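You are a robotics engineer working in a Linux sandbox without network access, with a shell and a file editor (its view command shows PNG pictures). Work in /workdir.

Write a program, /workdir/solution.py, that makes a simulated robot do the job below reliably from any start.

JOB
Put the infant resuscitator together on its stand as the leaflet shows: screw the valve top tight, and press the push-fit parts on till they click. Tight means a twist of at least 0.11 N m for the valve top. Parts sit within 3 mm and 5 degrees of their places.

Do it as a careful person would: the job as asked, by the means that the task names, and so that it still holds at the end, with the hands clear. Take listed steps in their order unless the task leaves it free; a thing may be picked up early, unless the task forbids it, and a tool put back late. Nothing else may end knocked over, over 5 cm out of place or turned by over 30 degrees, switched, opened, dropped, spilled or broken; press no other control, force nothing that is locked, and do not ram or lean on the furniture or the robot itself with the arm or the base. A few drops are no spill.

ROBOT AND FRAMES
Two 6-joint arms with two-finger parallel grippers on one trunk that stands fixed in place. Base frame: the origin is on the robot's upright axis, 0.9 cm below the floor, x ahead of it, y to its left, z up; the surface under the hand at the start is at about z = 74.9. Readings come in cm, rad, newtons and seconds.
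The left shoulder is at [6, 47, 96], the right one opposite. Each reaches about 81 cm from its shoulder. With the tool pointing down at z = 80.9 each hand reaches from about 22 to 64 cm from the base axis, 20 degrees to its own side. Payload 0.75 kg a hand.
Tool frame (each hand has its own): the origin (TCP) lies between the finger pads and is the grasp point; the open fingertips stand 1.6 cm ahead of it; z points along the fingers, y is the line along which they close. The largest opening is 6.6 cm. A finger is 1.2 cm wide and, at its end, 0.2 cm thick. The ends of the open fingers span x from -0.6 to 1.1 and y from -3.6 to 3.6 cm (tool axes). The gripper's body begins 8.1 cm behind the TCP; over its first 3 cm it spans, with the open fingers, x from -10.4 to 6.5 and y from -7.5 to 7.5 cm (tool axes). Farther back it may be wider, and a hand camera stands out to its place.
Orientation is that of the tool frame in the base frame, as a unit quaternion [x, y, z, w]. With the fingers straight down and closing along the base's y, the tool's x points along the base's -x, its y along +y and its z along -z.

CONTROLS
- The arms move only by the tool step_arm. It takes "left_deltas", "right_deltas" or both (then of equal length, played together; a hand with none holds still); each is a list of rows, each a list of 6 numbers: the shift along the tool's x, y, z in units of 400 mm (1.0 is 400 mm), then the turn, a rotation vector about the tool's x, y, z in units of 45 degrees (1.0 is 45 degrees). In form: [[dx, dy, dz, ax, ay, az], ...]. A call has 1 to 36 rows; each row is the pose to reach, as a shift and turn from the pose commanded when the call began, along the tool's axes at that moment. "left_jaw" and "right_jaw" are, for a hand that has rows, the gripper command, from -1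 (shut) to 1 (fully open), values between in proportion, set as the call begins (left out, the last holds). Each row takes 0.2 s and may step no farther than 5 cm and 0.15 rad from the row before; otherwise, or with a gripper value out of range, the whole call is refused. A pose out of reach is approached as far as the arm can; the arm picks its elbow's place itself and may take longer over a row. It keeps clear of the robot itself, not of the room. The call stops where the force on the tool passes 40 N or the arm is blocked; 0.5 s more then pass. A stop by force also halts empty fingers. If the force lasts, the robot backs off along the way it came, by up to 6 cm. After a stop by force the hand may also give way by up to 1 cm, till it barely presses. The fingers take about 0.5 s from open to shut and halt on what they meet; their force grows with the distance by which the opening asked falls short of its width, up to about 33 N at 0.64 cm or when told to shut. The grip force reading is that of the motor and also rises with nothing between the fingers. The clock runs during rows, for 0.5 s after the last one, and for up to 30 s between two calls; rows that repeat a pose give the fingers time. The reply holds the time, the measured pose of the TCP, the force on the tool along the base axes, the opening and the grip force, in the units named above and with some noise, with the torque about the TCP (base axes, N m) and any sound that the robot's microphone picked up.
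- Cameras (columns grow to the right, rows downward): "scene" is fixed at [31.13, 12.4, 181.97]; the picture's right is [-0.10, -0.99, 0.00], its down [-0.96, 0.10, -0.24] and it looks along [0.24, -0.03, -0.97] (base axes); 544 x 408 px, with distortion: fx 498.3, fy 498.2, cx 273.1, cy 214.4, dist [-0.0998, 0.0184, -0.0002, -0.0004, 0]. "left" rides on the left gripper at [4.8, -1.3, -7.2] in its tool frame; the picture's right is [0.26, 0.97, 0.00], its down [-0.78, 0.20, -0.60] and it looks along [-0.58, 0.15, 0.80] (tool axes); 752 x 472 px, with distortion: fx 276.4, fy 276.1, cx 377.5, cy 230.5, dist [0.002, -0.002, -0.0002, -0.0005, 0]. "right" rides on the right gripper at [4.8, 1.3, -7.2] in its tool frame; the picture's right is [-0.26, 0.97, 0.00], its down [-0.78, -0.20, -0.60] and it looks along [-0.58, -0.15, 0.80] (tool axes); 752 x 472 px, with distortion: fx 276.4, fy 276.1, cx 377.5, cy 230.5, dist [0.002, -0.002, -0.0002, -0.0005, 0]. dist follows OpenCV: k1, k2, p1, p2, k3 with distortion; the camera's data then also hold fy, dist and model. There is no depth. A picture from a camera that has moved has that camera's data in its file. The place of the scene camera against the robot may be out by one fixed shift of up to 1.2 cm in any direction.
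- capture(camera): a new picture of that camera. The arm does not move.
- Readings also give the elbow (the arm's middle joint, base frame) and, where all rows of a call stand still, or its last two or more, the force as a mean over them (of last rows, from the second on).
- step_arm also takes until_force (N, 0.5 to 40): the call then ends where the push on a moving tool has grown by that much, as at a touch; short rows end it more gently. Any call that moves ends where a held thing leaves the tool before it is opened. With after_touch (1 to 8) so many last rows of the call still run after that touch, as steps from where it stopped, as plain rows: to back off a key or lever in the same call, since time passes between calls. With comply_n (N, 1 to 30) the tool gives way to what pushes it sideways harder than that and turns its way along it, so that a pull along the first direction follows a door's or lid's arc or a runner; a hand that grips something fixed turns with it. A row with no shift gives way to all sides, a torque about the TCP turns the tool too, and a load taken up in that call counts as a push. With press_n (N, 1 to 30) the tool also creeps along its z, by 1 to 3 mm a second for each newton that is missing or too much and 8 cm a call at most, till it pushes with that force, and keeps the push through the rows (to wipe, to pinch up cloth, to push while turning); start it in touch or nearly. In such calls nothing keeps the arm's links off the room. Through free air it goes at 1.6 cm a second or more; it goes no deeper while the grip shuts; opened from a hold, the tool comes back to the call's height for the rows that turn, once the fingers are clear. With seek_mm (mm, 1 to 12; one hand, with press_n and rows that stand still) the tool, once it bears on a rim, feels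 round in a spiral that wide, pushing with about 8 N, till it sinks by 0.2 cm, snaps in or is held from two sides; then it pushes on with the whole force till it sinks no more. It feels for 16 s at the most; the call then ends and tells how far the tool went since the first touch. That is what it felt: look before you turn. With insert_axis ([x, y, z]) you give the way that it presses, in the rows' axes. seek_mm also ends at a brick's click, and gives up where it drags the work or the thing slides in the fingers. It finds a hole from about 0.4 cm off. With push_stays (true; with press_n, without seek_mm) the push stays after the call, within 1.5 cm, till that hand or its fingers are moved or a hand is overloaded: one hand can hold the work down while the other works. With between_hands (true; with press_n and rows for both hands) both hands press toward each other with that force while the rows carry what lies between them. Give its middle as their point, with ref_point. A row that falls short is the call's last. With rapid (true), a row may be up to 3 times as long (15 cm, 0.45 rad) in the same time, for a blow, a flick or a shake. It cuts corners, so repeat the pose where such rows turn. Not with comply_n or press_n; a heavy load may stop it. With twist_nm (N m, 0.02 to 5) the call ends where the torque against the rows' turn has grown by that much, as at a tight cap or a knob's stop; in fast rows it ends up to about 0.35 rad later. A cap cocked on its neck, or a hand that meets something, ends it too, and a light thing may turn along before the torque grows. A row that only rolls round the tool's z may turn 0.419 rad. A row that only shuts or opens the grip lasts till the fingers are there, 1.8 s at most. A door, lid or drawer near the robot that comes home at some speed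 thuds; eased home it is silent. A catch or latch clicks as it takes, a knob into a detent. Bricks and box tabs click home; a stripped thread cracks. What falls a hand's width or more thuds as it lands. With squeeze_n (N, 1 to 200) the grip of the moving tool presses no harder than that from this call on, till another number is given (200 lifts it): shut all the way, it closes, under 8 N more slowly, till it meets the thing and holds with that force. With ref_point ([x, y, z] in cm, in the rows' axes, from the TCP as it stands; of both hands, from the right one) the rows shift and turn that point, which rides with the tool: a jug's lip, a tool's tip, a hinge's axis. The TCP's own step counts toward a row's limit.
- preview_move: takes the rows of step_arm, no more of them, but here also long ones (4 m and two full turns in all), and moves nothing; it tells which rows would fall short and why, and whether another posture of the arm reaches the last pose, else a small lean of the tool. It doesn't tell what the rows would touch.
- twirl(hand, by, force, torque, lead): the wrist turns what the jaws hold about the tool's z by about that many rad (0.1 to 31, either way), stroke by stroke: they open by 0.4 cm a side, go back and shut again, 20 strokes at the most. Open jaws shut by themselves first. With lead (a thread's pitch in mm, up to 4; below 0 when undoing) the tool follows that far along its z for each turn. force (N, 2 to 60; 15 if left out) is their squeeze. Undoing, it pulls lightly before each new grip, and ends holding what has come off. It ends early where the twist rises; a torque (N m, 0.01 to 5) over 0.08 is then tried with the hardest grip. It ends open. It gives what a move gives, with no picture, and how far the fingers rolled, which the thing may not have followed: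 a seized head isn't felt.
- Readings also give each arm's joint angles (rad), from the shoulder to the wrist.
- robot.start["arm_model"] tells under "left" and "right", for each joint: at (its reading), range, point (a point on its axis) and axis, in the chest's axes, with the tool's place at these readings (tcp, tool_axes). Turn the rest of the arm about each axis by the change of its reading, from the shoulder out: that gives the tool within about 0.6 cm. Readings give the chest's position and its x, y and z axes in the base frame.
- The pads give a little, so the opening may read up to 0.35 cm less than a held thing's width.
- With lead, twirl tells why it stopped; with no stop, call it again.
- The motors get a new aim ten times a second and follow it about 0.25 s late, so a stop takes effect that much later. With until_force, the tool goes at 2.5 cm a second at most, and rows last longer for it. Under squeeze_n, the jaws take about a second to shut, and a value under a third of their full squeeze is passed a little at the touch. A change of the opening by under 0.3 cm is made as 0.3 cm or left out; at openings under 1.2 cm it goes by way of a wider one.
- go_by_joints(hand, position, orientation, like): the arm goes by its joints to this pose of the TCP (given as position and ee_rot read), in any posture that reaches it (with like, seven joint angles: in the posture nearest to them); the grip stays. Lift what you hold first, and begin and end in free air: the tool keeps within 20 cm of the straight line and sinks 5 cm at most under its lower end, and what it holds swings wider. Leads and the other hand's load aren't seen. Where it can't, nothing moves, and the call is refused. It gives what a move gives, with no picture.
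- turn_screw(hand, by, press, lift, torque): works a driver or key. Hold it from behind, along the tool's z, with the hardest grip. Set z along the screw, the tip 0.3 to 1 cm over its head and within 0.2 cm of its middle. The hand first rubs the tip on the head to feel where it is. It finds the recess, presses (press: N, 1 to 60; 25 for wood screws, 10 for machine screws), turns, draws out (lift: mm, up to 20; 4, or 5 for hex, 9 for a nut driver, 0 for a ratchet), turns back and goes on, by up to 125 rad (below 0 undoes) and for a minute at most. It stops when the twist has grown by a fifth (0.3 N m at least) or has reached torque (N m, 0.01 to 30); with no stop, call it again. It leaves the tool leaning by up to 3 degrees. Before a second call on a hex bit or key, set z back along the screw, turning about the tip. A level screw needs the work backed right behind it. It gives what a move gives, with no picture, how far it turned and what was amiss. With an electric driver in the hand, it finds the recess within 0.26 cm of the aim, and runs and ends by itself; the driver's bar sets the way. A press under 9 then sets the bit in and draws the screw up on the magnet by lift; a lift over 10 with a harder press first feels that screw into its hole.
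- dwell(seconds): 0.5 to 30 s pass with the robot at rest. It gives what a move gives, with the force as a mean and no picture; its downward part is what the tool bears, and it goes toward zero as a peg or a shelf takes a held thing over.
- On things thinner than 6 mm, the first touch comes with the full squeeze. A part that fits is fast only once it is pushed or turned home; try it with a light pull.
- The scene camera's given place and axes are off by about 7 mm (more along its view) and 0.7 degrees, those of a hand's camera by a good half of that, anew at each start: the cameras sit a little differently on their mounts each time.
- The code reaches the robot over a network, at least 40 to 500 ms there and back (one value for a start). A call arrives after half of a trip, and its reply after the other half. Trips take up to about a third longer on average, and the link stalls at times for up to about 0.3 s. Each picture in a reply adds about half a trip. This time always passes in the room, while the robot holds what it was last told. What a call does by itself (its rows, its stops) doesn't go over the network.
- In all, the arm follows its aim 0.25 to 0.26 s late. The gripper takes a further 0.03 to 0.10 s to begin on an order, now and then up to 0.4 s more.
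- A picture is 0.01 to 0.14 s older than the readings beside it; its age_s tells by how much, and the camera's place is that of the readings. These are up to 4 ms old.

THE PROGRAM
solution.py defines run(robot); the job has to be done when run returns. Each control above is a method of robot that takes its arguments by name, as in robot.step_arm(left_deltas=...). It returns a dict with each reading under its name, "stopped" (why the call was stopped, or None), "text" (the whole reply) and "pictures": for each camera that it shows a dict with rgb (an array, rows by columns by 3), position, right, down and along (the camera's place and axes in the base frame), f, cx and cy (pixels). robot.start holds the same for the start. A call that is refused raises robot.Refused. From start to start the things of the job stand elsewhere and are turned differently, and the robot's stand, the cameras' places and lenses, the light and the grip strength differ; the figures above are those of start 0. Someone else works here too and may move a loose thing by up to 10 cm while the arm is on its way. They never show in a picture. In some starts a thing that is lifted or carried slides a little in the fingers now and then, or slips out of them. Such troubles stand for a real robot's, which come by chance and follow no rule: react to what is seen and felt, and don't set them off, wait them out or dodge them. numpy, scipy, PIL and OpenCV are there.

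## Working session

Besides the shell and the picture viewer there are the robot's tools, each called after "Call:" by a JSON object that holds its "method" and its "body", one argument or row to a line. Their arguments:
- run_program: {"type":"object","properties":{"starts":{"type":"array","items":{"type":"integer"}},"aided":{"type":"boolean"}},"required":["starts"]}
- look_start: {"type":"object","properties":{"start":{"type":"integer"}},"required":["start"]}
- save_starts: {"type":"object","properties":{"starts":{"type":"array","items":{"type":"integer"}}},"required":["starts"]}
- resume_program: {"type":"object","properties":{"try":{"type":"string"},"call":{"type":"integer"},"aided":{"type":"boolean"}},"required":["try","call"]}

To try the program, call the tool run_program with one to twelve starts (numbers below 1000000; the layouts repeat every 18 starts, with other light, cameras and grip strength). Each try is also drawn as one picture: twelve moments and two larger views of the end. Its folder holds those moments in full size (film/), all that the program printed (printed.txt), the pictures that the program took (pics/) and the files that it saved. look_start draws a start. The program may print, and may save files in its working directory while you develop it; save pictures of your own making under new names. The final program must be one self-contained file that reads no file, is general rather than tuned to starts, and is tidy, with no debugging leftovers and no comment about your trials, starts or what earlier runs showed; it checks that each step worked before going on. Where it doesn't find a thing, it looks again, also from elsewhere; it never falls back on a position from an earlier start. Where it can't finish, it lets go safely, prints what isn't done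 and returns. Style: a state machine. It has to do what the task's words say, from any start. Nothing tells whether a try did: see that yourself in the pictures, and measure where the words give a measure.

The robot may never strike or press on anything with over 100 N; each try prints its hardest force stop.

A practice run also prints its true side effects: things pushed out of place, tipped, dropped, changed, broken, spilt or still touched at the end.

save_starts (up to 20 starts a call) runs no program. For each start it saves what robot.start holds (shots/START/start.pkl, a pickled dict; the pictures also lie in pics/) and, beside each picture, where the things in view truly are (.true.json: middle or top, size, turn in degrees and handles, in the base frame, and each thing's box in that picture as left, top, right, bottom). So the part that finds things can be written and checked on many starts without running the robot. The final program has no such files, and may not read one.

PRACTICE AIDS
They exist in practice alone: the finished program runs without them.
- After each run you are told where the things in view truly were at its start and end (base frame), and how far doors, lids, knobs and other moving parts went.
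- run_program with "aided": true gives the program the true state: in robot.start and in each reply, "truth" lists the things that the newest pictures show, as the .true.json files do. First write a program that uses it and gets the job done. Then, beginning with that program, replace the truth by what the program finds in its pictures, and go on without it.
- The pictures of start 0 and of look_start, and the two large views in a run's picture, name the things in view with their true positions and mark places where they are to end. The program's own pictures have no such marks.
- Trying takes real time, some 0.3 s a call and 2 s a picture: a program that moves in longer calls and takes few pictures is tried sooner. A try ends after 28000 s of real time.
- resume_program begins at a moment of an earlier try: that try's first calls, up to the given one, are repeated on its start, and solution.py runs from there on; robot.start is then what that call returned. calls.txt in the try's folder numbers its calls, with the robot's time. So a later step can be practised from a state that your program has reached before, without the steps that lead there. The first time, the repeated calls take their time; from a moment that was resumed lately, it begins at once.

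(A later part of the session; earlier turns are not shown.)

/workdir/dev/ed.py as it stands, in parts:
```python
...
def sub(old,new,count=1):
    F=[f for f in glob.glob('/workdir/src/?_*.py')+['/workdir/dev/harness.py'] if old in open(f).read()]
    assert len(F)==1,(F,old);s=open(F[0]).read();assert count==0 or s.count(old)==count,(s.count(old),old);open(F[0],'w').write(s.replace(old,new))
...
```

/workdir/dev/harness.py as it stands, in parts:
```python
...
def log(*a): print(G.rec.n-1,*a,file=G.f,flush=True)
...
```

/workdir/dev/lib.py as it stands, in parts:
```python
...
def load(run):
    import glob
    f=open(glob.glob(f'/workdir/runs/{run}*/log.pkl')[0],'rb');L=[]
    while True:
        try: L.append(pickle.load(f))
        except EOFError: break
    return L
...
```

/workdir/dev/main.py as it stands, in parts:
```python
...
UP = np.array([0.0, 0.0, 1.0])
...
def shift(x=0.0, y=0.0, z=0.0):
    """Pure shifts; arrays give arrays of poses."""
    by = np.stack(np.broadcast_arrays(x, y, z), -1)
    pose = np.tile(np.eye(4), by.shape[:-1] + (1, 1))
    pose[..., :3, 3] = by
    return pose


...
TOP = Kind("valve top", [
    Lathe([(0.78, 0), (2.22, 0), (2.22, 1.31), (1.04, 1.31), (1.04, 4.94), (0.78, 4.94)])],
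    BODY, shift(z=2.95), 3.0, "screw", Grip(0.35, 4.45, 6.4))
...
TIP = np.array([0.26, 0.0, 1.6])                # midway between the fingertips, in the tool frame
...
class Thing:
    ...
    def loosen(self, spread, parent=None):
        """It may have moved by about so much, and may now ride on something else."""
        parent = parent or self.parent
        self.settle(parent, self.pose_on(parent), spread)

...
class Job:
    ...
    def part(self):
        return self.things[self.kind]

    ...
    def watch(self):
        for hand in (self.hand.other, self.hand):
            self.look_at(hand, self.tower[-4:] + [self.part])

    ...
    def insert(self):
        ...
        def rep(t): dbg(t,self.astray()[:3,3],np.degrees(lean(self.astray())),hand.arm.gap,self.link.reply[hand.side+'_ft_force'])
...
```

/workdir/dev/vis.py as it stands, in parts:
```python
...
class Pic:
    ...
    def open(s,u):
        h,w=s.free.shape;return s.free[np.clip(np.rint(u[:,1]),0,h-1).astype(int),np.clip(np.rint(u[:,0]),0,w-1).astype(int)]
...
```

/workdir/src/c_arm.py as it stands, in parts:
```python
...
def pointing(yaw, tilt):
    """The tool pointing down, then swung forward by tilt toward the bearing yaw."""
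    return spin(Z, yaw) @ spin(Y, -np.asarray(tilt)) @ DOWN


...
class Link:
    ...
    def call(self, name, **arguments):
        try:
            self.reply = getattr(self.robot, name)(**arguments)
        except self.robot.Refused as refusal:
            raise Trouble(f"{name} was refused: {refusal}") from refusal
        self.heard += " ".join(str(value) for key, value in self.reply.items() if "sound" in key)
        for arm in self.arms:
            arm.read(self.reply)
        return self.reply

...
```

```bash
cd /workdir && cat src/h_job.py; cat dev/harness.py dev/cfg.py dev/ed.py dev/show.py build.py solution.py
```

```text
# ---------------------------------------------------------------------------------------------
# The job
# ---------------------------------------------------------------------------------------------

YAWS = np.radians(np.arange(0, 360, 10))
TILTS = np.radians(np.arange(-120, 121, 5))


def hold(grip, yaw, tilt):
    """The tool's pose in a part's frame when it holds the part."""
    corner = 0.0 if grip.bite else 0.5 * np.abs(np.sin(tilt))
    return shift(z=grip.height + corner) @ pointing(yaw, tilt) @ shift(*grip.bite * UP - TIP)


class Job:
    """A state machine: each state is a method that does one step, checks it and returns the next state."""

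    def __init__(self, robot):
        self.link = Link(robot)
        self.world = World(self.link)
        self.things, self.hands = self.world.things, self.world.hands
        self.to_do = list(LEAFLET_ORDER)
        self.hand = None
        self.pulls = 0

    def run(self, state=None):
        state = state or self.survey
        while state:
            state = self.step(state)

    def step(self, state):
        return state()

    @property
    def kind(self):
        return self.to_do[0]

    @property
    def part(self):
        return self.things[self.kind]

    @property
    def tower(self):
        return [self.things[kind] for kind in [STAND] + LEAFLET_ORDER if kind not in self.to_do]

    def look_at(self, hand, things):
        picture = hand.look()
        return [self.world.measure(picture, thing) for thing in things]

    def survey(self):
        for hand in self.hands:
            self.world.measure_fingers(Picture(self.link.reply["pictures"][hand.side], self.world.cameras[hand.side]), hand)
        for hand in self.hands:
            hand.arm.anchor()
            hand.arm.follow([hand.rest])
        self.find_all()
        return self.calibrate

    def calibrate(self):
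        stand = self.things[STAND]
        for hand in self.hands:
            for distance, elevation, bearing in ((30, 0.9, 0), (24, 0.7, 0.7), (22, 0.7, -0.7), (18, 1.3, 0)):
                hand.view(stand.centre, distance, elevation, bearing)
                eye = hand.pose[:3, 3]
                self.look_at(hand, [t for t in self.things.values() if t is stand or norm(t.centre - eye) < 25])
            hand.park()
        return self.choose_spot

    def choose_spot(self):
        stand = self.things[STAND]
        here = stand.centre[:2]
        spots = np.vstack([here, np.stack(grid(np.arange(38, 62), np.arange(-20, 21)), 1)])
        left, right = (norm(spots - hand.arm.shoulder[:2], axis=1) for hand in self.hands)
        cost = (left - 59).clip(0) ** 2 + (right - 54).clip(0) ** 2 + 0.3 * norm(spots - here, axis=1)
        others = [thing for thing in [*self.things.values(), *self.world.furniture] if thing is not stand]
        others = cKDTree(np.vstack([put(thing.pose, thing.kind.skin)[:, :2] for thing in others]))
        plate = put(stand.pose, STAND.skin[(np.abs(STAND.skin).max(1) > 7) & (STAND.skin[:, 2] < 0.1)])[:, :2] - here
        room = min(others.query(plate + here)[0].min() - 0.1, 1.5)
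        for i in cost.argsort():
            if others.query(plate + np.linspace(here, spots[i], 12)[:, None], distance_upper_bound=2)[0].min() > room:
                break
        if cost[0] - cost[i] < 12 or self.pulls >= 3:
            return self.approach
        self.spot = spots[i]
        return self.pull_stand

    def pull_stand(self):
        """Takes the stand by the wall of its socket and slides it, lifting some of its weight."""
        self.pulls += 1
        stand, grip = self.things[STAND], STAND.grip
        way = np.r_[self.spot - stand.centre[:2], 0]
        yaw, tilt, side = grid(YAWS, np.radians(np.arange(0, 41, 5)), (-1.5, 1.5))
        holds = spin(Z, yaw) @ shift(0.7 * np.tan(tilt), side) @ hold(grip, 0 * yaw, tilt)
        plans = []
        for hand in self.hands:
            space = Space(hand, [stand])
            q, cost = space.postures(stand.pose @ holds, grip.opening, (0, 4))
            cost += space.cost(hand.arm.ik(shift(*way) @ stand.pose @ holds, q), grip.opening) + 2 * tilt ** 2
            lever = abs(np.cross(stand.centre - hand.arm.shoulder, unit(way))[2])
            plans.append((cost.min() + lever / 60, hand, holds[cost.argmin()], q[cost.argmin()]))
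        cost, hand, held, q = min(plans, key=lambda plan: plan[0])
        if np.isinf(cost):
            raise Trouble("the stand is out of reach")
        hand.other.park()
        self.reach(hand, stand, held, q)
        hand.arm.set_jaw(0)
        start, extra = hand.pose, np.zeros(6)
        hand.arm.urge = np.array([0, -1, -1, 0, 0, 0])
        hand.arm.drive(np.linspace(hand.arm.aim, hand.bearing(start, 6 * UP), 4)[1:])
        for share in [*np.linspace(0, 1, int(norm(way) / 2.5) + 2)[1:], 1, 1]:
            pose = shift(*way * share) @ start
            if hand.arm.drive(np.linspace(hand.arm.aim, hand.bearing(pose, 6 * UP + 4 * unit(way)) + extra, 7)[1:]):
                break
            extra[0] = np.clip(extra[0] + 0.7 * (hand.arm.ik(pose, q) - hand.q)[0], -0.08, 0.08)
            dbg(hand.pose[:3,3]-pose[:3,3],extra[0],hand.arm.gap,self.link.reply[hand.side+'_ft_force'])
        hand.relax()
        hand.arm.set_jaw(grip.opening)
        moved = shift(*(put(hand.pose, TIP) - put(start, TIP))[:2])
        self.things[STAND] = stand = self.world.lay_on_table(STAND, moved @ stand.pose, [0.7, 0.7, 0.02])
        hand.line(shift(z=5) @ hand.pose)
        hand.view(stand.centre, 20, 1.0)
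        self.look_at(hand, [stand])
        hand.park()
        return self.choose_spot

    def reach(self, hand, thing, held, q):
        """Brings the open fingers down round a thing, looking at it on the way."""
        hand.travel(hand.arm.ik(shift(z=5) @ thing.pose @ held, q), jaw=thing.kind.grip.opening)
        self.look_at(hand, [thing])
        hand.line(shift(z=2) @ thing.pose @ held)
        self.look_at(hand, [thing])
        hand.correct(thing.pose @ held)
        hand.line(shift(z=(put(thing.pose @ held, TIP) - put(hand.pose, TIP))[2]) @ hand.pose, 0.15)
        hand.correct(thing.pose @ held)
        self.look_at(hand, [thing])

    def seats(self):
        """The poses that the part may end in, one for each turn about the tower's axis that the leaflet allows."""
        base = self.things[self.kind.on].pose @ self.kind.seat
        if self.kind is BODY:
            yaws = heading(self.things[STAND].pose) + np.arange(4) * np.pi / 2
            x, y, _ = self.hands[1].arm.shoulder - base[:3, 3]
            yaws = yaws[np.abs(wrap(yaws - np.arctan2(y, x))) < 0.9]
        elif self.kind is DIVERTER:
            yaws = heading(self.things[BODY].pose) + np.array([np.pi])
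        else:
            yaws = YAWS
        return base @ spin(Z, yaws - heading(base))

    def plan_hold(self, hand):
        kind, grip = self.kind, self.kind.grip
        yaw, tilt = grid(YAWS, TILTS)
        holds = hold(grip, yaw, tilt)
        picks = self.part.pose @ holds
        fair = (np.abs(picks[:, 2, 1]) < 0.05) & (lean(picks) > np.pi - 0.95)
        holds, tilt = holds[fair], tilt[fair]
        q, cost = Space(hand, [self.part] if kind.round else []).postures(picks[fair], grip.opening, (0, 2, 5))
        space, rises = Space(hand, [self.part]), (0, kind.entry + 1.5)
        if kind.round:
            for each in np.unique(tilt[np.isfinite(cost)]):
                cost[tilt == each] += space.postures(self.seats() @ hold(grip, 0, each), grip.opening, rises)[1].min()
        else:
            cost += np.min([space.postures(seat @ holds, grip.opening, rises)[1] for seat in self.seats()], 0)
        cost += 0.5 * np.sin(tilt) ** 2
        return cost.min(), holds[cost.argmin()], q[cost.argmin()]

    def approach(self):
        self.hand = hand = self.hands[int(self.part.centre[1] < self.things[STAND].centre[1])]
        hand.other.park()
        self.part.loosen([0.5, 0.5, 0.05, 0.002, 0.002, FIXED if self.kind.round and lean(self.part.pose) < 0.1 else 0.1])
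        hand.view(self.part.centre, 16 + self.kind.size, 1.0)
        self.look_at(hand, [self.part])
        return self.pick

    def pick(self):
        hand, part, grip = self.hand, self.part, self.kind.grip
        cost, held, q = self.plan_hold(hand)
        if np.isinf(cost):
            raise Trouble(f"no way to hold the {self.kind.name}")
        self.reach(hand, part, held, q)
        hand.arm.set_jaw(0, min(grip.squeeze, 6))
        hand.arm.set_jaw(0, grip.squeeze)
        pose = part.pose_on(hand)
        part.settle(hand, shift(y=-put(pose, grip.height * UP)[1]) @ pose, [0.15, 0.05, 0.15, 0.04, 0.08, 0.04])
        hand.line(shift(z=5) @ hand.pose)
        self.look_at(hand, [part])
        return self.carry

    def goal(self, rise):
        """The tool's pose that puts the held part so far above its seat."""
        return shift(z=rise) @ self.things[self.kind.on].pose @ self.seat @ inv(self.part.pose_on(self.hand))

    def carry(self):
        hand, kind, part = self.hand, self.kind, self.part
        seats = self.seats()
        q, cost = Space(hand, [part]).postures(seats @ inv(part.pose_on(hand)), kind.grip.width + 1, (0, kind.entry + 1.5))
        if np.isinf(cost.min()):
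            raise Trouble(f"no way to mount the {kind.name} as it is held")
        self.seat, low = inv(self.things[kind.on].pose) @ seats[cost.argmin()], q[cost.argmin()]
        high = hand.arm.ik(self.goal(kind.entry + 1.5), low)
        hand.travel(high)
        joint = put(seats[0], kind.entry * UP)
        hand.other.view(joint, 15, 0.4, also=[(low, OPEN), (high, OPEN)])
        part.loosen([0.1, 0.03, 0.1, 0.02, 0.05, 0.02])
        return self.align

    def watch(self):
        for hand in (self.hand.other, self.hand):
            self.look_at(hand, self.tower[-4:] + [self.part])

    def align(self):
        hand, kind = self.hand, self.kind
        self.watch()
        hand.line(self.goal(kind.entry + 0.9), 0.15)
        self.watch()
        for rise in (0.9, 0.3):
            self.lower(kind.entry + rise)
            hand.correct(self.goal(0), self.foot(), 0.04, 5)
        self.watch()
        hand.correct(self.goal(0), self.foot(), 0.04, 5)
        return self.insert

    def foot(self):
        return self.part.pose_on(self.hand)[:3, 3]

    def astray(self):
        """The part's pose on its seat."""
        return inv(self.seat) @ self.part.pose_on(self.things[self.kind.on])

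    def lower(self, rise, **options):
        drop = self.astray()[2, 3] - rise
        if drop > 0.1:
            self.hand.line(shift(z=-drop) @ self.hand.pose, 0.1, **options)

    def insert(self):
        hand, kind = self.hand, self.kind
        def rep(t): dbg(t,self.astray()[:3,3],np.degrees(lean(self.astray())),hand.arm.gap,self.link.reply[hand.side+'_ft_force'])
        rep('start')
        start = hand.pose
        top = self.astray()[2, 3]
        for rise in np.r_[np.arange(top - 0.5, 0.1, -0.5), 0]:
            hand.line(shift(z=rise - top) @ start, 0.1, free=False)
            rep(rise)
            if self.astray()[2, 3] > rise + 0.4: break
        self.part.loosen([0.05, 0.03, 0.05, 0.02, 0.05, 0.02]); self.watch(); rep('seen')
        for force in (4, 8, 12, 16, 20, 25, 30):
            pose = shift(z=put(hand.pose, self.foot())[2] - put(start, self.foot())[2]) @ start
            self.link.heard = ''
            stopped = hand.arm.drive([hand.bearing(pose, -force * UP, self.foot())] * 3)
            rep(force)
            if self.link.heard or stopped or kind.fit != 'push' and force >= 12: break
        self.part.loosen([0.1, 0.03, 0.1, 0.02, 0.05, 0.02]); self.watch(); rep('seen')
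        return self.release

    def release(self):
        hand, kind, part = self.hand, self.kind, self.part
        hand.relax()
        hand.arm.set_jaw(kind.grip.opening)
        part.settle(self.things[kind.on], self.seat, [0.1, 0.1, 0.3, 0.05, 0.05, FIXED if kind.round else 0.1])
        hand.line(shift(*-3 * hand.pose[:3, 2] + 2 * UP) @ hand.pose)
        self.things[STAND].loosen([0.1, 0.1, 0.01, 0.001, 0.001, 0.01])
        self.watch()
        dbg('END', self.astray()[:3,3], np.degrees(lean(self.astray())), np.degrees(heading(self.astray())))
        self.to_do.pop(0)
        return self.approach if self.to_do else None


def run(robot):
    Job(robot).run()
"""dev wrapper: records calls, checkpoints states, logs errors against truth. Config in /workdir/dev/cfg.py"""
import main, lib, pickle, os, time, glob, traceback, importlib
from main import *
np.set_printoptions(precision=2,suppress=True,linewidth=220)
NAMES={'stand':'resuscitator stand','bag':'resuscitator bag'}
KINDS={k.name:k for k in vars(main).values() if isinstance(k,Kind)}
Kind.__reduce__=lambda s:(kind_named,(s.name,))
def kind_named(n): return KINDS[n]
Link.__getstate__=lambda s:{k:(v if k!='reply' else {a:b for a,b in v.items() if a!='pictures'}) for k,v in s.__dict__.items() if k!='robot'}
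class G: truth={};f=None;rec=None;pic=0;t0=0;job=None;k=0
def log(*a): print(G.rec.n-1,*a,file=G.f,flush=True)
main.dbg=lambda *a:log('   dbg',*[np.round(x,2) if isinstance(x,float) else x for x in a])
def tcentre(kind,t): return np.array([{'valve body':2,'exhaust diverter':.55}.get(kind.name,0),0,t['size'][2]/2])
def tr(kind): return G.truth.get(NAMES.get(kind.name,kind.name))
def truepose(kind,t):
    R=spin(Z,np.radians(t['yaw'])+{'exhaust diverter':np.pi,'leaflet':np.pi/2}.get(kind.name,0))@spin(Y,np.radians(t['tilt']))
    return shift(*t['centre'])@R@shift(*-tcentre(kind,t))
def overlay(pic,kind,pose,screens,text,size=240):
    o=Outline(pic,kind,pose,screens,3.);cc=put(pose,kind.centre);c=pic.pixels(cc);h=max(kind.size*pic.f/max(cc[2],3)*1.15,16)
    im,M=lib.crop((255*(pic.rgb/255)**.75).astype(np.uint8),c,h,size)
    for p,w in zip(o.pixels@M[:,:2].T+M[:,2],o.weights): cv2.circle(im,tuple(int(v) for v in np.rint(p*8)),6,(255,0,255) if w>.3 else (255,255,0),-1,cv2.LINE_AA,3)
    if pic.camera.parent: im=im[::-1,::-1].copy()
    im[:14]//=3;cv2.putText(im,text,(2,11),0,.4,(255,255,255),1,cv2.LINE_AA);return im
_pic=Link.picture
def picture(self,camera):
    o=self.robot.capture(camera=camera);G.truth.update(lib.truth(o));G.cam=camera;return o['pictures'][camera]
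Link.picture=picture
_measure=World.measure
def measure(self,pic,thing,*a,**k):
    c0=thing.centre;fit=_measure(self,pic,thing,*a,**k);t=tr(thing.kind);P=thing.pose
    if fit.share>0.02:
        log('   see',G.cam,thing.kind.name,'q %.2f sh %.2f d %.0f'%(fit.quality,fit.share,norm(fit.pose[:3,3])),'moved',thing.centre-c0,*(('err',put(P,tcentre(thing.kind,t))-t['centre'],'tilt %.1f/%d'%(np.degrees(lean(P)),t['tilt'])) if t else ('tilt %.1f'%np.degrees(lean(P)),)))
        G.k+=1;cv2.imwrite('fits/%04d_%04d.jpg'%(G.rec.n-1,G.k),overlay(pic,thing.kind,fit.pose,self.screens(pic,thing),'%d %s %s %.2f'%(G.rec.n-1,G.cam[0],thing.kind.name,fit.quality))[...,::-1])
    return fit
World.measure=measure
_call=Link.call
def call(self,name,**kw):
    o=_call(self,name,**kw)
    x=[l for l in o['text'].split('\n') if not l.startswith(('left_','right_','chest','time','right joints','left joints','stops so'))]
    if x:log('  !!',x)
    return o
Link.call=call
_jaw=Arm.set_jaw
def set_jaw(self,*a,**k):
    _jaw(self,*a,**k);log('   jaw',self.side,a,'gap',self.gap,'force',self.grip_force)
Arm.set_jaw=set_jaw
_line=Hand.line
def line(self,pose,*a,**k):
    r=_line(self,pose,*a,**k);log('   line',self.side,'miss',put(self.pose,TIP)-put(pose,TIP),'q',self.q,'dq',np.round(1000*(self.q-self.arm.ik(pose,self.q)),1),'lean %.0f'%np.degrees(np.pi-lean(pose)));return r
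Hand.line=line
_step=Job.step
def step(self,state):
    n=G.rec.n-1;name=state.__name__
    log('STATE',name,self.to_do[0].name if self.to_do else '','t %.0f cpu %.0f'%(self.link.reply['time_s'],time.process_time()-G.t0))
    pickle.dump((self,name,G.truth),open('ck/%04d_%s.pkl'%(n,name),'wb'))
    if G.cfg.stop(self,name): return None
    return _step(self,state)
Job.step=step
def find_all(self):
    w=self.world;pic=w.look('scene');rng=np.random.default_rng(1);z0=tr(STAND)['foot_top_z'][0]
    w.table.settle(None,shift(z=z0+.3),[FIXED,FIXED,1,5e-4,5e-4,1e-4])
    for k in [STAND]+LEAFLET_ORDER:
        t=tr(k);P=shift(0,0,.3)@truepose(k,t)
        if t['tilt']>45:
            c=shift(*put(P,k.centre));best=[]
            for a in YAWS:
                Q=c@spin(Z,a)@inv(c)@P;best.append((Outline(pic,k,inv(pic.pose)@Q).slide(4).max(),a,Q))
            P=max(best,key=lambda b:b[0])[2] if k is BAG else P
        self.things[k]=w.lay_on_table(k,shift(*rng.normal(0,.3,2))@P,[1,1,.02])
        if k in(STAND,HOUSING,DISC): w.measure(pic,self.things[k])
    for n,t in G.truth.items():
        k=TRAY if 'tray' in n else LEAFLET if 'leaf' in n else None
        if k:w.furniture.append(w.lay_on_table(k,shift(0,0,.3)@truepose(k,t),[.3,.3,.02]))
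if not hasattr(Job,'find_all') and not hasattr(main,'Search'): Job.find_all=find_all
def run(robot,resume=None,rec=None):
    import cfg;G.cfg=cfg;G.t0=time.process_time()
    for d in('fits','ck'):os.makedirs(d,exist_ok=True)
    G.f=open('log.txt','w');G.rec=robot=rec or lib.Rec(robot)
    try:
        if resume or robot.start['time_s']>0:
            r,n,*nm=resume or cfg.RESUME
            job,name,G.truth=pickle.load(open(sorted(glob.glob(f'/workdir/runs/{r}*/ck/{n:04d}_{nm[0] if nm else ""}*.pkl'),key=os.path.getmtime)[0],'rb'));job.link.robot=robot;robot.n=n+1;G.job=job
            job.run(getattr(job,getattr(cfg,'STATE',None) or name))
        else:
            G.truth=lib.truth(robot.start);G.job=job=Job(robot);job.run()
    except Exception:
        log(traceback.format_exc());print(traceback.format_exc()[-600:])
    log('END cpu %.0f'%(time.process_time()-G.t0))
from harness import *
RESUME=None
def stop(job,name): return job.kind is TOP
import re,glob
def sub(old,new,count=1):
    F=[f for f in glob.glob('/workdir/src/?_*.py')+['/workdir/dev/harness.py'] if old in open(f).read()]
    assert len(F)==1,(F,old);s=open(F[0]).read();assert count==0 or s.count(old)==count,(s.count(old),old);open(F[0],'w').write(s.replace(old,new))
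def fn(file,name,new):
    "replace a def (with its decorators) in src/<file>_*.py"
    f=glob.glob(f'/workdir/src/{file}_*.py')[0];L=open(f).read().split('\n')
    I=[i for i,l in enumerate(L) if re.match(rf'\s*(def|class) {name}\b',l)];assert len(I)==1,(name,I)
    i=I[0];ind=len(L[i])-len(L[i].lstrip());j=i+1
    while j<len(L) and (not L[j].strip() or len(L[j])-len(L[j].lstrip())>ind):j+=1
    if new.strip():
        while not L[j-1].strip():j-=1
    while L[i-1].strip().startswith('@'):i-=1
    open(f,'w').write('\n'.join(L[:i]+(new.strip('\n').split('\n') if new.strip() else [])+L[j:]))
"show.py run first last [step]: sheet of fit overlays"
import sys,glob,cv2,numpy as np
d=glob.glob(f'/workdir/runs/{sys.argv[1]}*')[0] if sys.argv[1]!='r' else '/tmp/replay'
a,b=int(sys.argv[2]),int(sys.argv[3]);F=[f for f in sorted(glob.glob(d+'/fits/*')) if a<=int(f.split('/')[-1][:4])<=b][::int(sys.argv[4]) if len(sys.argv)>4 else 1][:42]
I=[cv2.imread(f) for f in F];n=min(7,len(I))
while len(I)%n:I.append(I[0]*0)
cv2.imwrite('/workdir/view/a.png',np.vstack([np.hstack(I[i:i+n]) for i in range(0,len(I),n)]))
import glob,sys
src=''.join(open(f).read() for f in sorted(glob.glob('/workdir/src/?_*.py')))
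open('/workdir/dev/main.py','w').write(src)
if 'final' in sys.argv: open('/workdir/solution.py','w').write(src)
else: open('/workdir/solution.py','w').write("import sys; sys.path.insert(0,'/workdir/dev')\nfrom harness import run\n")
print(src.count('\n'),'lines')
import sys; sys.path.insert(0,'/workdir/dev')
from harness import run
```

```bash
cd /workdir && cat dev/lib.py; tail -40 runs/010*/log.txt; ls runs runs/010*; ls view | head -50
```

```text
import numpy as np, pickle, cv2, os, time
from scipy.spatial.transform import Rotation as Rot
np.set_printoptions(precision=2,suppress=True,linewidth=200)
DOWN=np.diag([-1.,1.,-1.])
def Rx(a): return Rot.from_euler('x',a,degrees=True).as_matrix()
def Ry(a): return Rot.from_euler('y',a,degrees=True).as_matrix()
def Rz(a): return Rot.from_euler('z',a,degrees=True).as_matrix()
def rexp(w): return cv2.Rodrigues(np.asarray(w,float))[0]
def rlog(R): return Rot.from_matrix(R).as_rotvec()
def tool(yaw,tilt=0): return Rz(yaw)@Ry(-tilt)@DOWN
class Rec:
    "records all calls"
    def __init__(s,robot):
        s._r=robot;s.start=robot.start;s.Refused=robot.Refused;s.n=0
        s.f=open('log.pkl','wb');s._log('start',{},robot.start)
    def _log(s,name,kw,o):
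        o=dict(o);P={}
        for c,p in o.get('pictures',{}).items():
            p=dict(p);p['png']=cv2.imencode('.png',p.pop('rgb'))[1];P[c]=p
        o['pictures']=P
        pickle.dump((s.n,name,kw,o),s.f);s.f.flush();s.n+=1
    def __getattr__(s,name):
        fn=getattr(s._r,name)
        def call(**kw):
            o=fn(**kw);s._log(name,kw,o);return o
        return call
    def note(s,**kw):
        pickle.dump((s.n,'note',kw,{}),s.f);s.f.flush()
def load(run):
    import glob
    f=open(glob.glob(f'/workdir/runs/{run}*/log.pkl')[0],'rb');L=[]
    while True:
        try: L.append(pickle.load(f))
        except EOFError: break
    return L
def rgb(p): return p['rgb'] if 'rgb' in p else cv2.imdecode(p['png'],1)
class Kin:
    def __init__(s,m,chest):
        k=[0,1,3,4,5,6]
        s.at=np.array(m['at'])[k];s.rng=np.array(m['range'])[k];s.pt=np.array(m['point'])[k]+chest
        s.ax=np.array(m['axis'])[k];s.ax/=np.linalg.norm(s.ax,axis=1)[:,None]
        s.tcp=np.array(m['tcp'])+chest;s.R0=Rot.from_matrix(np.array(m['tool_axes']).T).as_matrix()
    def fk(s,q,jac=False):
        R=np.eye(3);t=np.zeros(3);A=[];P=[]
        for i in range(6):
            A.append(R@s.ax[i]);P.append(R@s.pt[i]+t)
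            Ri=rexp(s.ax[i]*(q[i]-s.at[i]));t=t+R@(s.pt[i]-Ri@s.pt[i]);R=R@Ri
        p=R@s.tcp+t
        if jac:
            A=np.array(A);return p,R@s.R0,np.vstack([np.cross(A,p-np.array(P)).T,A.T])
        return p,R@s.R0
    def ik(s,p,R,q):
        q=np.array(q,float)
        for i in range(60):
            p0,R0,J=s.fk(q,True);e=np.r_[p-p0,20*rlog(R@R0.T)];J[3:]*=20
            if np.abs(e).max()<1e-4:break
            d=np.linalg.solve(J.T@J+1e-2*np.eye(6),J.T@e);q+=d*min(1,0.3/np.abs(d).max())
        return q,np.abs(e).max()
def joints(o,h): return np.array(o[h+'_joint angles'])[[0,1,3,4,5,6]]
def pose(o,h): return np.array(o[h+'_position']),Rot.from_quat(o[h+'_ee_rot']).as_matrix()
class Arm:
    def __init__(s,robot,h):
        s.r=robot;s.h=h;s.last=robot.start
        s.p,s.R=pose(robot.start,h)
        s.k=Kin(robot.start['arm_model'][h],np.array([0,0,96.]))
    def go(s,p,R=None,jaw=None,hold=0,v=3,quiet=False,**kw):
        if R is None:R=s.R
        if not s.ok(p,R):
            print('unreachable',p);return None
        d=s.R.T@(np.array(p)-s.p);w=rlog(s.R.T@R)
        n=int(max(1,np.ceil(np.linalg.norm(d)/v),np.ceil(np.linalg.norm(w)/0.12)))
        rows=[list(d*min(1,k/n)/40)+list(w*min(1,k/n)/(np.pi/4)) for k in range(1,n+1+hold)]
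        a={s.h+'_deltas':rows}
        if jaw is not None:a[s.h+'_jaw']=jaw
        s.r.note(hand=s.h,p=np.array(p,float),R=R)
        o=s.r.step_arm(**a,**kw);s.last=o
        s.p=np.array(p,float);s.R=R
        pm,Rm=pose(o,s.h)
        if not quiet or o['stopped']:print(s.r.n-1,s.h,'cmd',s.p,'err',pm-s.p,np.degrees(rlog(Rm@R.T)),o['stopped'],o[s.h+'_ft_force'],o[s.h+'_finger_gap'],[ (k,v) for k,v in o.items() if 'sound' in k or 'hear' in k])
        return o
    def ok(s,p,R):
        q=joints(s.last,s.h);w=rlog(s.R.T@R)
        for t in np.linspace(0,1,12)[1:]:
            q0=q;q,e=s.k.ik(s.p+(np.array(p)-s.p)*t,s.R@rexp(w*t),q)
            if e>1e-2 or (q<s.k.rng[:,0]+.1).any() or (q>s.k.rng[:,1]-.1).any() or q[2]<0.4 or np.abs(q-q0).max()>0.8:return False
        return True
    def see(s): return s.r.capture(camera=s.h)
    def view(s,target,R,dist,off=(0,0)):
        "put target at dist along a ray a bit above the fingertips"
        sg=1 if s.h=='right' else -1
        c=np.array([4.8,1.3*sg,-7.2]);d=np.array([-0.25+off[0],-0.1*sg+off[1],1.]);d/=np.linalg.norm(d)
        if s.go(np.array(target)-R@(c+d*dist),R,hold=1,quiet=True): return s.see()
def truth(o): return {t['name']:t for t in o.get('truth',[])}
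def camR(p): return Rot.from_matrix(np.array([p['right'],p['down'],p['along']]).T).as_matrix()
def proj(p,X,R=None,c=None):
    R=camR(p) if R is None else R;c=p['position'] if c is None else c
    Y=(np.asarray(X,float)-c)@R;x=Y[...,0]/Y[...,2];y=Y[...,1]/Y[...,2];k1,k2,p1,p2,k3=p['dist'];r2=x*x+y*y;g=1+k1*r2+k2*r2*r2
    return np.stack([p['f']*(x*g+2*p1*x*y+p2*(r2+2*x*x))+p['cx'],p['fy']*(y*g+p1*(r2+2*y*y)+2*p2*x*y)+p['cy']],-1)
def crop(im,c,h,size):
    s=size/(2*h);M=np.array([[s,0,size/2-c[0]*s],[0,s,size/2-c[1]*s]]);return cv2.warpAffine(im,M,(size,size),flags=cv2.INTER_CUBIC),M
def sheet(ims,n,name):
    ims=list(ims)
    while len(ims)%n: ims.append(ims[0]*0)
    cv2.imwrite('/workdir/view/'+name+'.png',np.vstack([np.hstack(ims[i:i+n]) for i in range(0,len(ims),n)])[...,::-1])
304    see left valve body q 0.50 sh 1.00 d 16 moved [-0.  0.  0.] err [ 0.47  0.37 -0.12] tilt 0.3/0
304    see left lip valve q 0.85 sh 0.72 d 15 moved [ 0.   -0.01 -0.04] err [ 0.54  0.52 -0.04] tilt 0.6/2
305    see right bag q 0.74 sh 0.42 d 25 moved [-0.   -0.01 -0.  ] err [ 0.42  0.62 -0.07] tilt 0.1/0
305    see right valve body q 0.51 sh 0.64 d 14 moved [0.01 0.01 0.  ] err [ 0.47  0.37 -0.12] tilt 0.2/0
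305    see right lip valve q 0.46 sh 0.68 d 11 moved [-0.  0. -0.] err [ 0.53  0.54 -0.06] tilt 0.6/2
305 STATE insert lip valve t 609 cpu 34
305    dbg start [0.01 0.01 0.87] 0.38 1.13 [3.5, 2.4, 4.8]
306    line right miss [-0.01  0.02  0.15] q [ 0.98  0.55  1.13 -0.11  1.2   0.49] dq [ 0.1 -1.9 -1.3  0.7  1.1  0.2] lean 16
306    dbg 0.37 [-0.01  0.03  0.52] 0.51 1.13 [-0.2, 0.4, 4.4]
307    line right miss [0.04 0.07 0.03] q [ 0.98  0.55  1.14 -0.11  1.19  0.49] dq [ 0.   2.  -4.   0.2  0.3 -1.2] lean 16
307    dbg 0.0 [0.02 0.1  0.03] 0.47 1.13 [3.6, 5.1, 6.6]
308    see left bag q 0.70 sh 0.22 d 22 moved [0. 0. 0.] err [ 0.42  0.62 -0.07] tilt 0.1/0
308    see left valve body q 0.49 sh 0.95 d 16 moved [-0. -0.  0.] err [ 0.47  0.37 -0.12] tilt 0.2/0
308    see left lip valve q 0.80 sh 0.06 d 15 moved [ 0.01  0.01 -0.  ] err [ 0.48  0.62 -0.1 ] tilt 0.4/2
309    see right bag q 0.73 sh 0.40 d 24 moved [ 0. -0. -0.] err [ 0.42  0.62 -0.07] tilt 0.1/0
309    see right valve body q 0.47 sh 0.64 d 13 moved [ 0.01  0.01 -0.  ] err [ 0.48  0.37 -0.12] tilt 0.2/0
309    see right lip valve q 0.57 sh 0.54 d 11 moved [ 0.01 -0.03 -0.03] err [ 0.49  0.6  -0.14] tilt 3.2/2
309    dbg seen [ 0.1   0.08 -0.01] 3.07 1.13 [3.6, 5.1, 6.6]
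310    dbg 4 [0.12 0.12 0.  ] 3.1 1.13 [0.2, 0.6, 7.6]
311    dbg 8 [ 0.12  0.09 -0.02] 3.3 1.13 [0.1, 1.8, 11.2]
312    dbg 12 [ 0.13  0.07 -0.02] 3.43 1.1 [5.1, 7.8, 20.4]
313    see left bag q 0.67 sh 0.22 d 22 moved [ 0. -0. -0.] err [ 0.42  0.62 -0.08] tilt 0.0/0
313    see left valve body q 0.47 sh 0.95 d 16 moved [-0.  0.  0.] err [ 0.48  0.37 -0.13] tilt 0.2/0
313    see left lip valve q 0.74 sh 0.11 d 15 moved [-0.03 -0.02  0.06] err [ 0.47  0.56 -0.09] tilt 6.4/1
314    see right bag q 0.74 sh 0.41 d 24 moved [-0. -0. -0.] err [ 0.42  0.62 -0.07] tilt 0.0/0
314    see right valve body q 0.48 sh 0.63 d 13 moved [0. 0. 0.] err [ 0.48  0.37 -0.13] tilt 0.2/0
314    see right lip valve q 0.57 sh 0.53 d 11 moved [ 0.01 -0.   -0.01] err [ 0.47  0.58 -0.1 ] tilt 6.2/1
314    dbg seen [0.14 0.08 0.04] 6.02 1.1 [5.1, 7.8, 20.4]
314 STATE release lip valve t 618 cpu 36
316    jaw right (3.8,) gap 3.82 force 0.0
317    line right miss [-0.04  0.08 -0.19] q [ 0.99  0.51  1.05 -0.11  1.32  0.48] dq [-2.   4.6 -2.4  9.2  0.5  5.5] lean 17
318    see left bag q 0.69 sh 0.23 d 22 moved [0.02 0.01 0.  ] err [ 0.44  0.63 -0.07] tilt 0.0/0
318    see left valve body q 0.51 sh 0.95 d 16 moved [-0.01 -0.01 -0.  ] err [ 0.49  0.36 -0.13] tilt 0.2/0
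318    see left lip valve q 0.84 sh 0.35 d 15 moved [0.04 0.   0.04] err [ 0.48  0.54 -0.09] tilt 1.1/0
319    see right bag q 0.77 sh 0.44 d 29 moved [-0.01  0.01 -0.01] err [ 0.42  0.63 -0.08] tilt 0.1/0
319    see right valve body q 0.60 sh 0.75 d 18 moved [-0.    0.01  0.01] err [ 0.48  0.38 -0.13] tilt 0.2/0
319    see right lip valve q 0.83 sh 0.84 d 15 moved [-0.07  0.06 -0.  ] err [ 0.41  0.61 -0.1 ] tilt 0.5/0
319    dbg END [-0.04  0.05  0.03] 0.36 0.0
319 STATE approach valve top t 625 cpu 36
319 END cpu 36
runs:
002_start1
003_start9
004_start1
005_start1
006_start17
007_start17
008_start17
009_start17
010_start17

runs/010_start17:
calls.txt
ck
film
film.png
fits
log.pkl
log.txt
pics
printed.txt
solution.py
a.png
b.png
l0.png
l1.png
l2.png
m0.png
m1.png
```

View /workdir/start0/pics/000_scene.png

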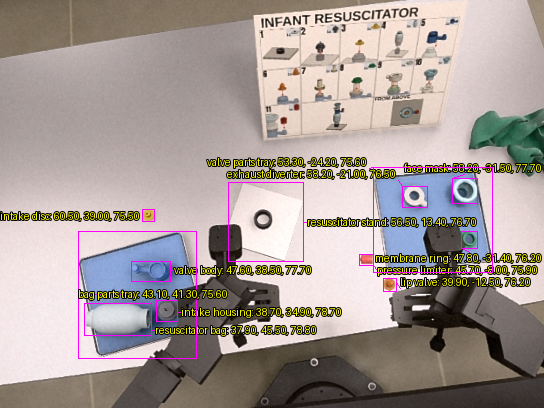

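View /workdir/runs/010_start17/film.png

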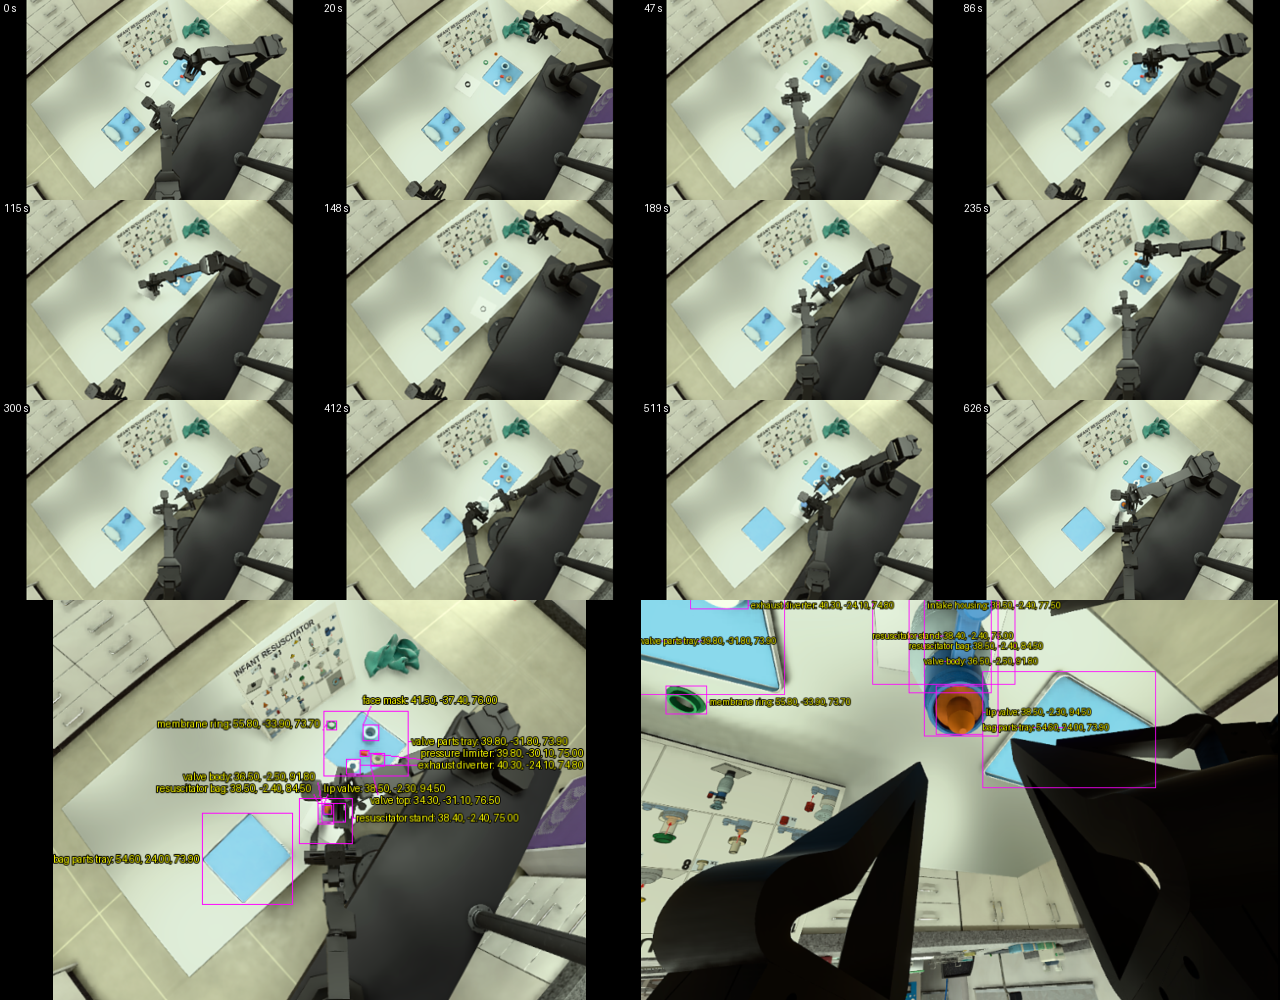

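```bash
cd /workdir && python - <<'E'
import json,glob
for s in range(18):
    T={}
    for f in glob.glob(f'shots/{s}/pics/*.true.json'):
        d=json.load(open(f))
        L=d if isinstance(d,list) else d.get('things',d)
        for t in L: T[t['name']]=t
    if s==0: print(T['valve top'], T.keys())
    z=T['resuscitator stand']['foot_top_z'][0]
    print(s,' '.join('%s(%.0f,%.0f,%.1f%s)'%(n.split()[-1][:4],*t['centre'][:2],t['foot_top_z'][0]-z,'' if t['tilt']<3 else ' t%d'%t['tilt']) for n,t in T.items()))
E
```

```text
{'name': 'valve top', 'centre': [46.7, -25.3, 78.2], 'size': [4.5, 4.5, 5.0], 'yaw': 77.0, 'tilt': 0, 'foot_top_z': [75.7, 80.7]} dict_keys(['resuscitator stand', 'intake housing', 'intake disc', 'lip valve', 'membrane ring', 'resuscitator bag', 'valve body', 'valve top', 'exhaust diverter', 'face mask', 'pressure limiter', 'bag parts tray', 'valve parts tray'])
0 stan(56,13,0.0) hous(39,35,0.8) disc(60,39,0.0) valv(40,-12,0.0) ring(48,-31,0.8) bag(38,46,0.8 t90) body(48,38,0.8) top(47,-25,0.8) dive(58,-21,0.8) mask(58,-32,0.8) limi(46,-8,0.0 t90) tray(43,41,0.0) tray(53,-24,0.0)
1 stan(41,-13,0.0) hous(56,30,0.0) disc(38,28,0.0) valv(31,-28,0.0) ring(30,-34,0.0) bag(56,17,-0.5 t90) body(48,13,0.8) top(38,-43,0.8) dive(47,-36,0.8) mask(47,-55,0.8) limi(40,-49,0.8 t90) tray(42,-44,0.0) tray(50,11,0.0) leaf(72,-37,0.0)
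2 stan(54,-10,0.0) hous(45,16,0.8) disc(46,23,0.8) valv(35,-27,0.0) ring(43,-57,0.0) bag(62,25,0.6 t92) body(60,10,0.8) top(38,-38,0.8) dive(44,-43,0.8) mask(28,-43,0.0) limi(39,-51,0.8 t90) tray(41,-42,0.0) tray(53,20,0.0) leaf(67,-44,0.0)
3 stan(53,-1,0.0) hous(44,36,0.8) disc(49,21,0.8) valv(54,-42,0.0) ring(38,-43,0.8) bag(52,34,0.0 t90) body(59,18,0.0) top(38,-29,0.8) dive(45,-28,0.8) mask(36,-36,0.8) limi(53,-20,0.0 t90) tray(40,-33,0.0) tray(49,27,0.0)
4 stan(52,2,0.0) hous(55,18,0.0) disc(44,25,0.8) valv(58,-17,0.8) ring(61,-22,0.8) bag(39,32,0.8 t90) body(55,37,0.8) top(48,-28,0.8) dive(62,-35,0.8) mask(39,-17,0.0) limi(66,-30,0.0 t90) tray(48,31,0.0)
5 stan(51,-10,0.0) hous(60,25,0.0) disc(44,21,0.8) valv(53,-41,0.0) ring(27,-32,0.0) bag(51,24,0.8) body(56,15,0.8) top(38,-24,0.8) dive(45,-32,0.8) mask(44,-50,0.0) limi(51,-34,0.8 t90) tray(42,-34,0.0) tray(47,19,0.0)
6 stan(58,-12,0.0) hous(54,22,0.8) disc(55,30,0.8) valv(57,-31,0.0) ring(36,-39,0.8) bag(72,28,0.8 t90) body(66,19,0.8) top(37,-34,0.8) dive(41,-27,0.8) mask(44,-39,0.8) limi(51,-50,-0.2 t90) tray(42,-35,0.0) tray(62,24,0.0)
7 stan(51,3,0.0) hous(40,27,0.8) disc(29,25,0.0) valv(57,-26,0.8) ring(51,-35,0.8) bag(39,36,0.8 t90) body(50,27,0.8) top(49,-28,0.8) dive(56,-19,0.8) mask(43,-34,0.0) limi(66,-21,0.0 t90) tray(44,29,0.0) tray(55,-27,0.0)
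8 stan(50,1,0.0) hous(37,43,0.0) disc(62,21,0.0) valv(41,-15,0.0) ring(43,-38,0.8) bag(45,32,0.8 t90) body(52,25,0.8) top(44,-32,0.8) dive(51,-22,0.8) mask(55,-40,0.8) limi(45,-22,0.8 t90) tray(50,-31,0.0) tray(48,31,0.0)
9 stan(47,-4,0.0) hous(32,28,0.8) disc(48,33,0.8) valv(23,-12,0.0) ring(30,-34,0.8) bag(64,14,-1.2 t90) body(44,23,0.8) top(30,-22,0.8) dive(39,-20,0.8) mask(39,-42,0.0) limi(45,-35,0.0 t90) tray(33,-27,0.0) tray(43,29,0.0) leaf(67,-26,0.0)
10 stan(43,2,0.0) hous(42,31,0.8) disc(40,25,0.8) valv(57,-16,0.1) ring(35,-36,0.8) bag(51,25,0.8 t90) body(36,42,0.0) top(31,-29,0.8) dive(42,-27,0.8) mask(46,-35,0.8) limi(56,-29,0.0 t90) tray(39,-28,0.0) tray(46,29,0.0)
11 stan(50,2,0.0) hous(55,20,0.8) disc(48,31,0.8) valv(61,-26,0.8) ring(51,-40,0.8) bag(56,32,0.8 t90) body(64,20,0.8) top(44,-30,0.8) dive(55,-26,0.8) mask(62,-38,0.8) limi(44,-23,0.8 t90) tray(53,-32,0.0)
12 stan(42,14,0.0) hous(54,27,0.0) disc(38,47,0.8) valv(56,-20,0.8) ring(51,-10,0.8) bag(57,42,-1.1 t90) body(30,43,0.8) top(48,-18,0.8) dive(62,-10,0.8) mask(64,-25,0.8) limi(49,-28,0.8 t90) tray(41,38,0.0) tray(55,-18,0.0)
13 stan(57,-2,0.0) hous(49,30,0.8) disc(66,24,0.0) valv(57,-20,0.0) ring(54,-39,0.8) bag(58,34,0.8 t90) body(49,16,0.8) top(46,-33,0.8) dive(59,-29,0.8) mask(55,-48,0.0) limi(51,-25,0.8 t90) tray(51,-34,0.0) leaf(79,-30,0.0)
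14 stan(51,8,0.0) hous(38,32,0.8) disc(38,49,0.8) valv(42,-8,0.0) ring(33,-29,0.0) bag(50,46,0.4 t90) body(38,42,0.8) top(40,-24,0.8) dive(52,-14,0.8) mask(42,-32,0.8) limi(59,-41,-0.4 t90) tray(46,-24,0.0) tray(43,38,0.0)
15 stan(42,-3,0.0) hous(64,22,0.8) disc(48,36,0.8) valv(34,-30,0.0) ring(43,-40,0.8) bag(56,36,0.7 t89) body(56,22,0.8) top(45,-24,0.8) dive(54,-23,0.8) mask(59,-31,0.8) limi(49,-31,0.8 t90) tray(51,-29,0.0)
16 stan(51,-4,0.0) hous(62,28,0.0) disc(39,30,0.8) valv(42,-28,0.8) ring(49,-41,0.8) bag(48,31,0.8 t90) body(46,21,0.8) top(45,-35,0.8) dive(53,-28,0.8) mask(59,-47,0.0) limi(58,-29,0.8 t90) tray(50,-34,0.0) tray(44,27,0.0)
17 stan(57,-12,0.0) hous(46,19,0.8) disc(47,31,0.8) valv(53,-44,0.0) ring(56,-34,0.0) bag(58,30,-0.4 t90) body(57,17,0.8) top(34,-31,0.8) dive(40,-24,0.8) mask(42,-37,0.8) limi(40,-30,0.8 t90) tray(40,-32,0.0) tray(55,24,0.0)
```

```bash
cd /workdir/dev && python - <<'E'
from ed import *
sub('''" ".join(str(value) for key, value in self.reply.items() if "sound" in key)''','''str(self.reply.get("heard", ""))''')
sub('''    return shift(z=grip.height + corner) @ pointing(yaw, tilt) @ shift(*grip.bite * UP - TIP)''','''    return shift(z=grip.height + corner) @ pointing(yaw, tilt) @ shift(*grip.bite * UP - TIP * [grip is not TOP.grip, 1, 1])''')
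sub('''        cost += 0.5 * np.sin(tilt) ** 2
''','''        cost += (50 if kind is TOP else 0.5) * np.sin(tilt) ** 2
''')
sub('''        self.part.loosen([0.05, 0.03, 0.05, 0.02, 0.05, 0.02]); self.watch(); rep('seen')
''','''        self.part.loosen([0.05, 0.03, 0.05, 0.02, 0.05, 0.02]); self.watch(); rep('seen')
        if kind is TOP: return self.screw
''')
sub('''    def release(self):''','''    def screw(self):
        return None

    def release(self):''')
E
cat > cfg.py <<'E'
from harness import *
RESUME=('010',319)
def stop(job,name): return name=='screw'
E
cd .. && python build.py && cat > lg <<'E'
#!/bin/bash
# lg run [pattern]
grep -E "${2:-dbg|!!|STATE|jaw|Error|Trouble|File}" /workdir/runs/$1*/log.txt | cut -c1-${3:-200}
E
chmod +x lg; python - <<'E'
import sys; sys.path.insert(0,'dev')
import lib
L=lib.load('010')
for n,name,kw,o in L:
    if 'heard' in o.get('text',''): print(n,[k for k in o if not k.startswith(('left','right'))],o.get('heard'))
E
```

```text
1419 lines
205 ['stopped', 'text', 'time_s', 'chest position', 'chest axes', 'heard', 'truth', 'pictures'] snap
262 ['stopped', 'text', 'time_s', 'chest position', 'chest axes', 'heard', 'truth', 'pictures'] snap
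```

Call:
{"method": "resume_program", "body": {
  "try": "010_start17",
  "call": 319,
  "aided": true
}}

```text
start 17: the program ran to its end; ended at 711 s after 42 calls; force stops 0; side effects: resus top is still touched; picture: runs/011_start17/film.png
truly, at the start (base frame, cm): resuscitator stand middle [57.4, -11.7, 75.0], turned -92.0 degrees; intake housing middle [46.4, 19.3, 77.0], turned -8.0 degrees; intake disc middle [47.1, 30.8, 74.6], turned 102.0 degrees; lip valve middle [52.9, -44.0, 74.5], turned -44.0 degrees; membrane ring middle [55.8, -33.9, 73.7], turned -116.0 degrees; resuscitator bag middle [58.4, 30.5, 77.1], turned -98.0 degrees; valve body middle [56.8, 17.1, 76.0], turned 93.0 degrees; valve top middle [34.3, -31.1, 76.5], turned -97.0 degrees; exhaust diverter middle [40.3, -24.1, 74.8], turned 81.0 degrees; face mask middle [41.5, -37.4, 76.0], turned -45.0 degrees; pressure limiter middle [39.8, -30.1, 75.0], turned 20.0 degrees; valve parts tray middle [39.8, -31.8, 73.9], turned -97.0 degrees; bag parts tray middle [54.6, 24.0, 73.9], turned -103.0 degrees
truly, at the end (base frame, cm): resuscitator stand middle [38.4, -2.4, 75.0], turned -87.0 degrees; intake housing middle [38.4, -2.4, 77.5], turned -20.0 degrees; lip valve middle [38.6, -2.3, 94.5], turned -20.0 degrees; membrane ring middle [55.8, -33.9, 73.7], turned -116.0 degrees; resuscitator bag middle [38.5, -2.4, 84.5], turned 35.0 degrees; valve body middle [36.6, -2.5, 91.9], turned -177.0 degrees; valve top middle [38.7, -2.3, 95.8], turned -19.0 degrees; exhaust diverter middle [40.3, -24.1, 74.8], turned 81.0 degrees; face mask middle [41.5, -37.4, 76.0], turned -45.0 degrees; pressure limiter middle [39.8, -30.1, 75.0], turned 20.0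 degrees; valve parts tray middle [39.8, -31.8, 73.9], turned -97.0 degrees; bag parts tray middle [54.6, 24.0, 73.9], turned -103.0 degrees
```

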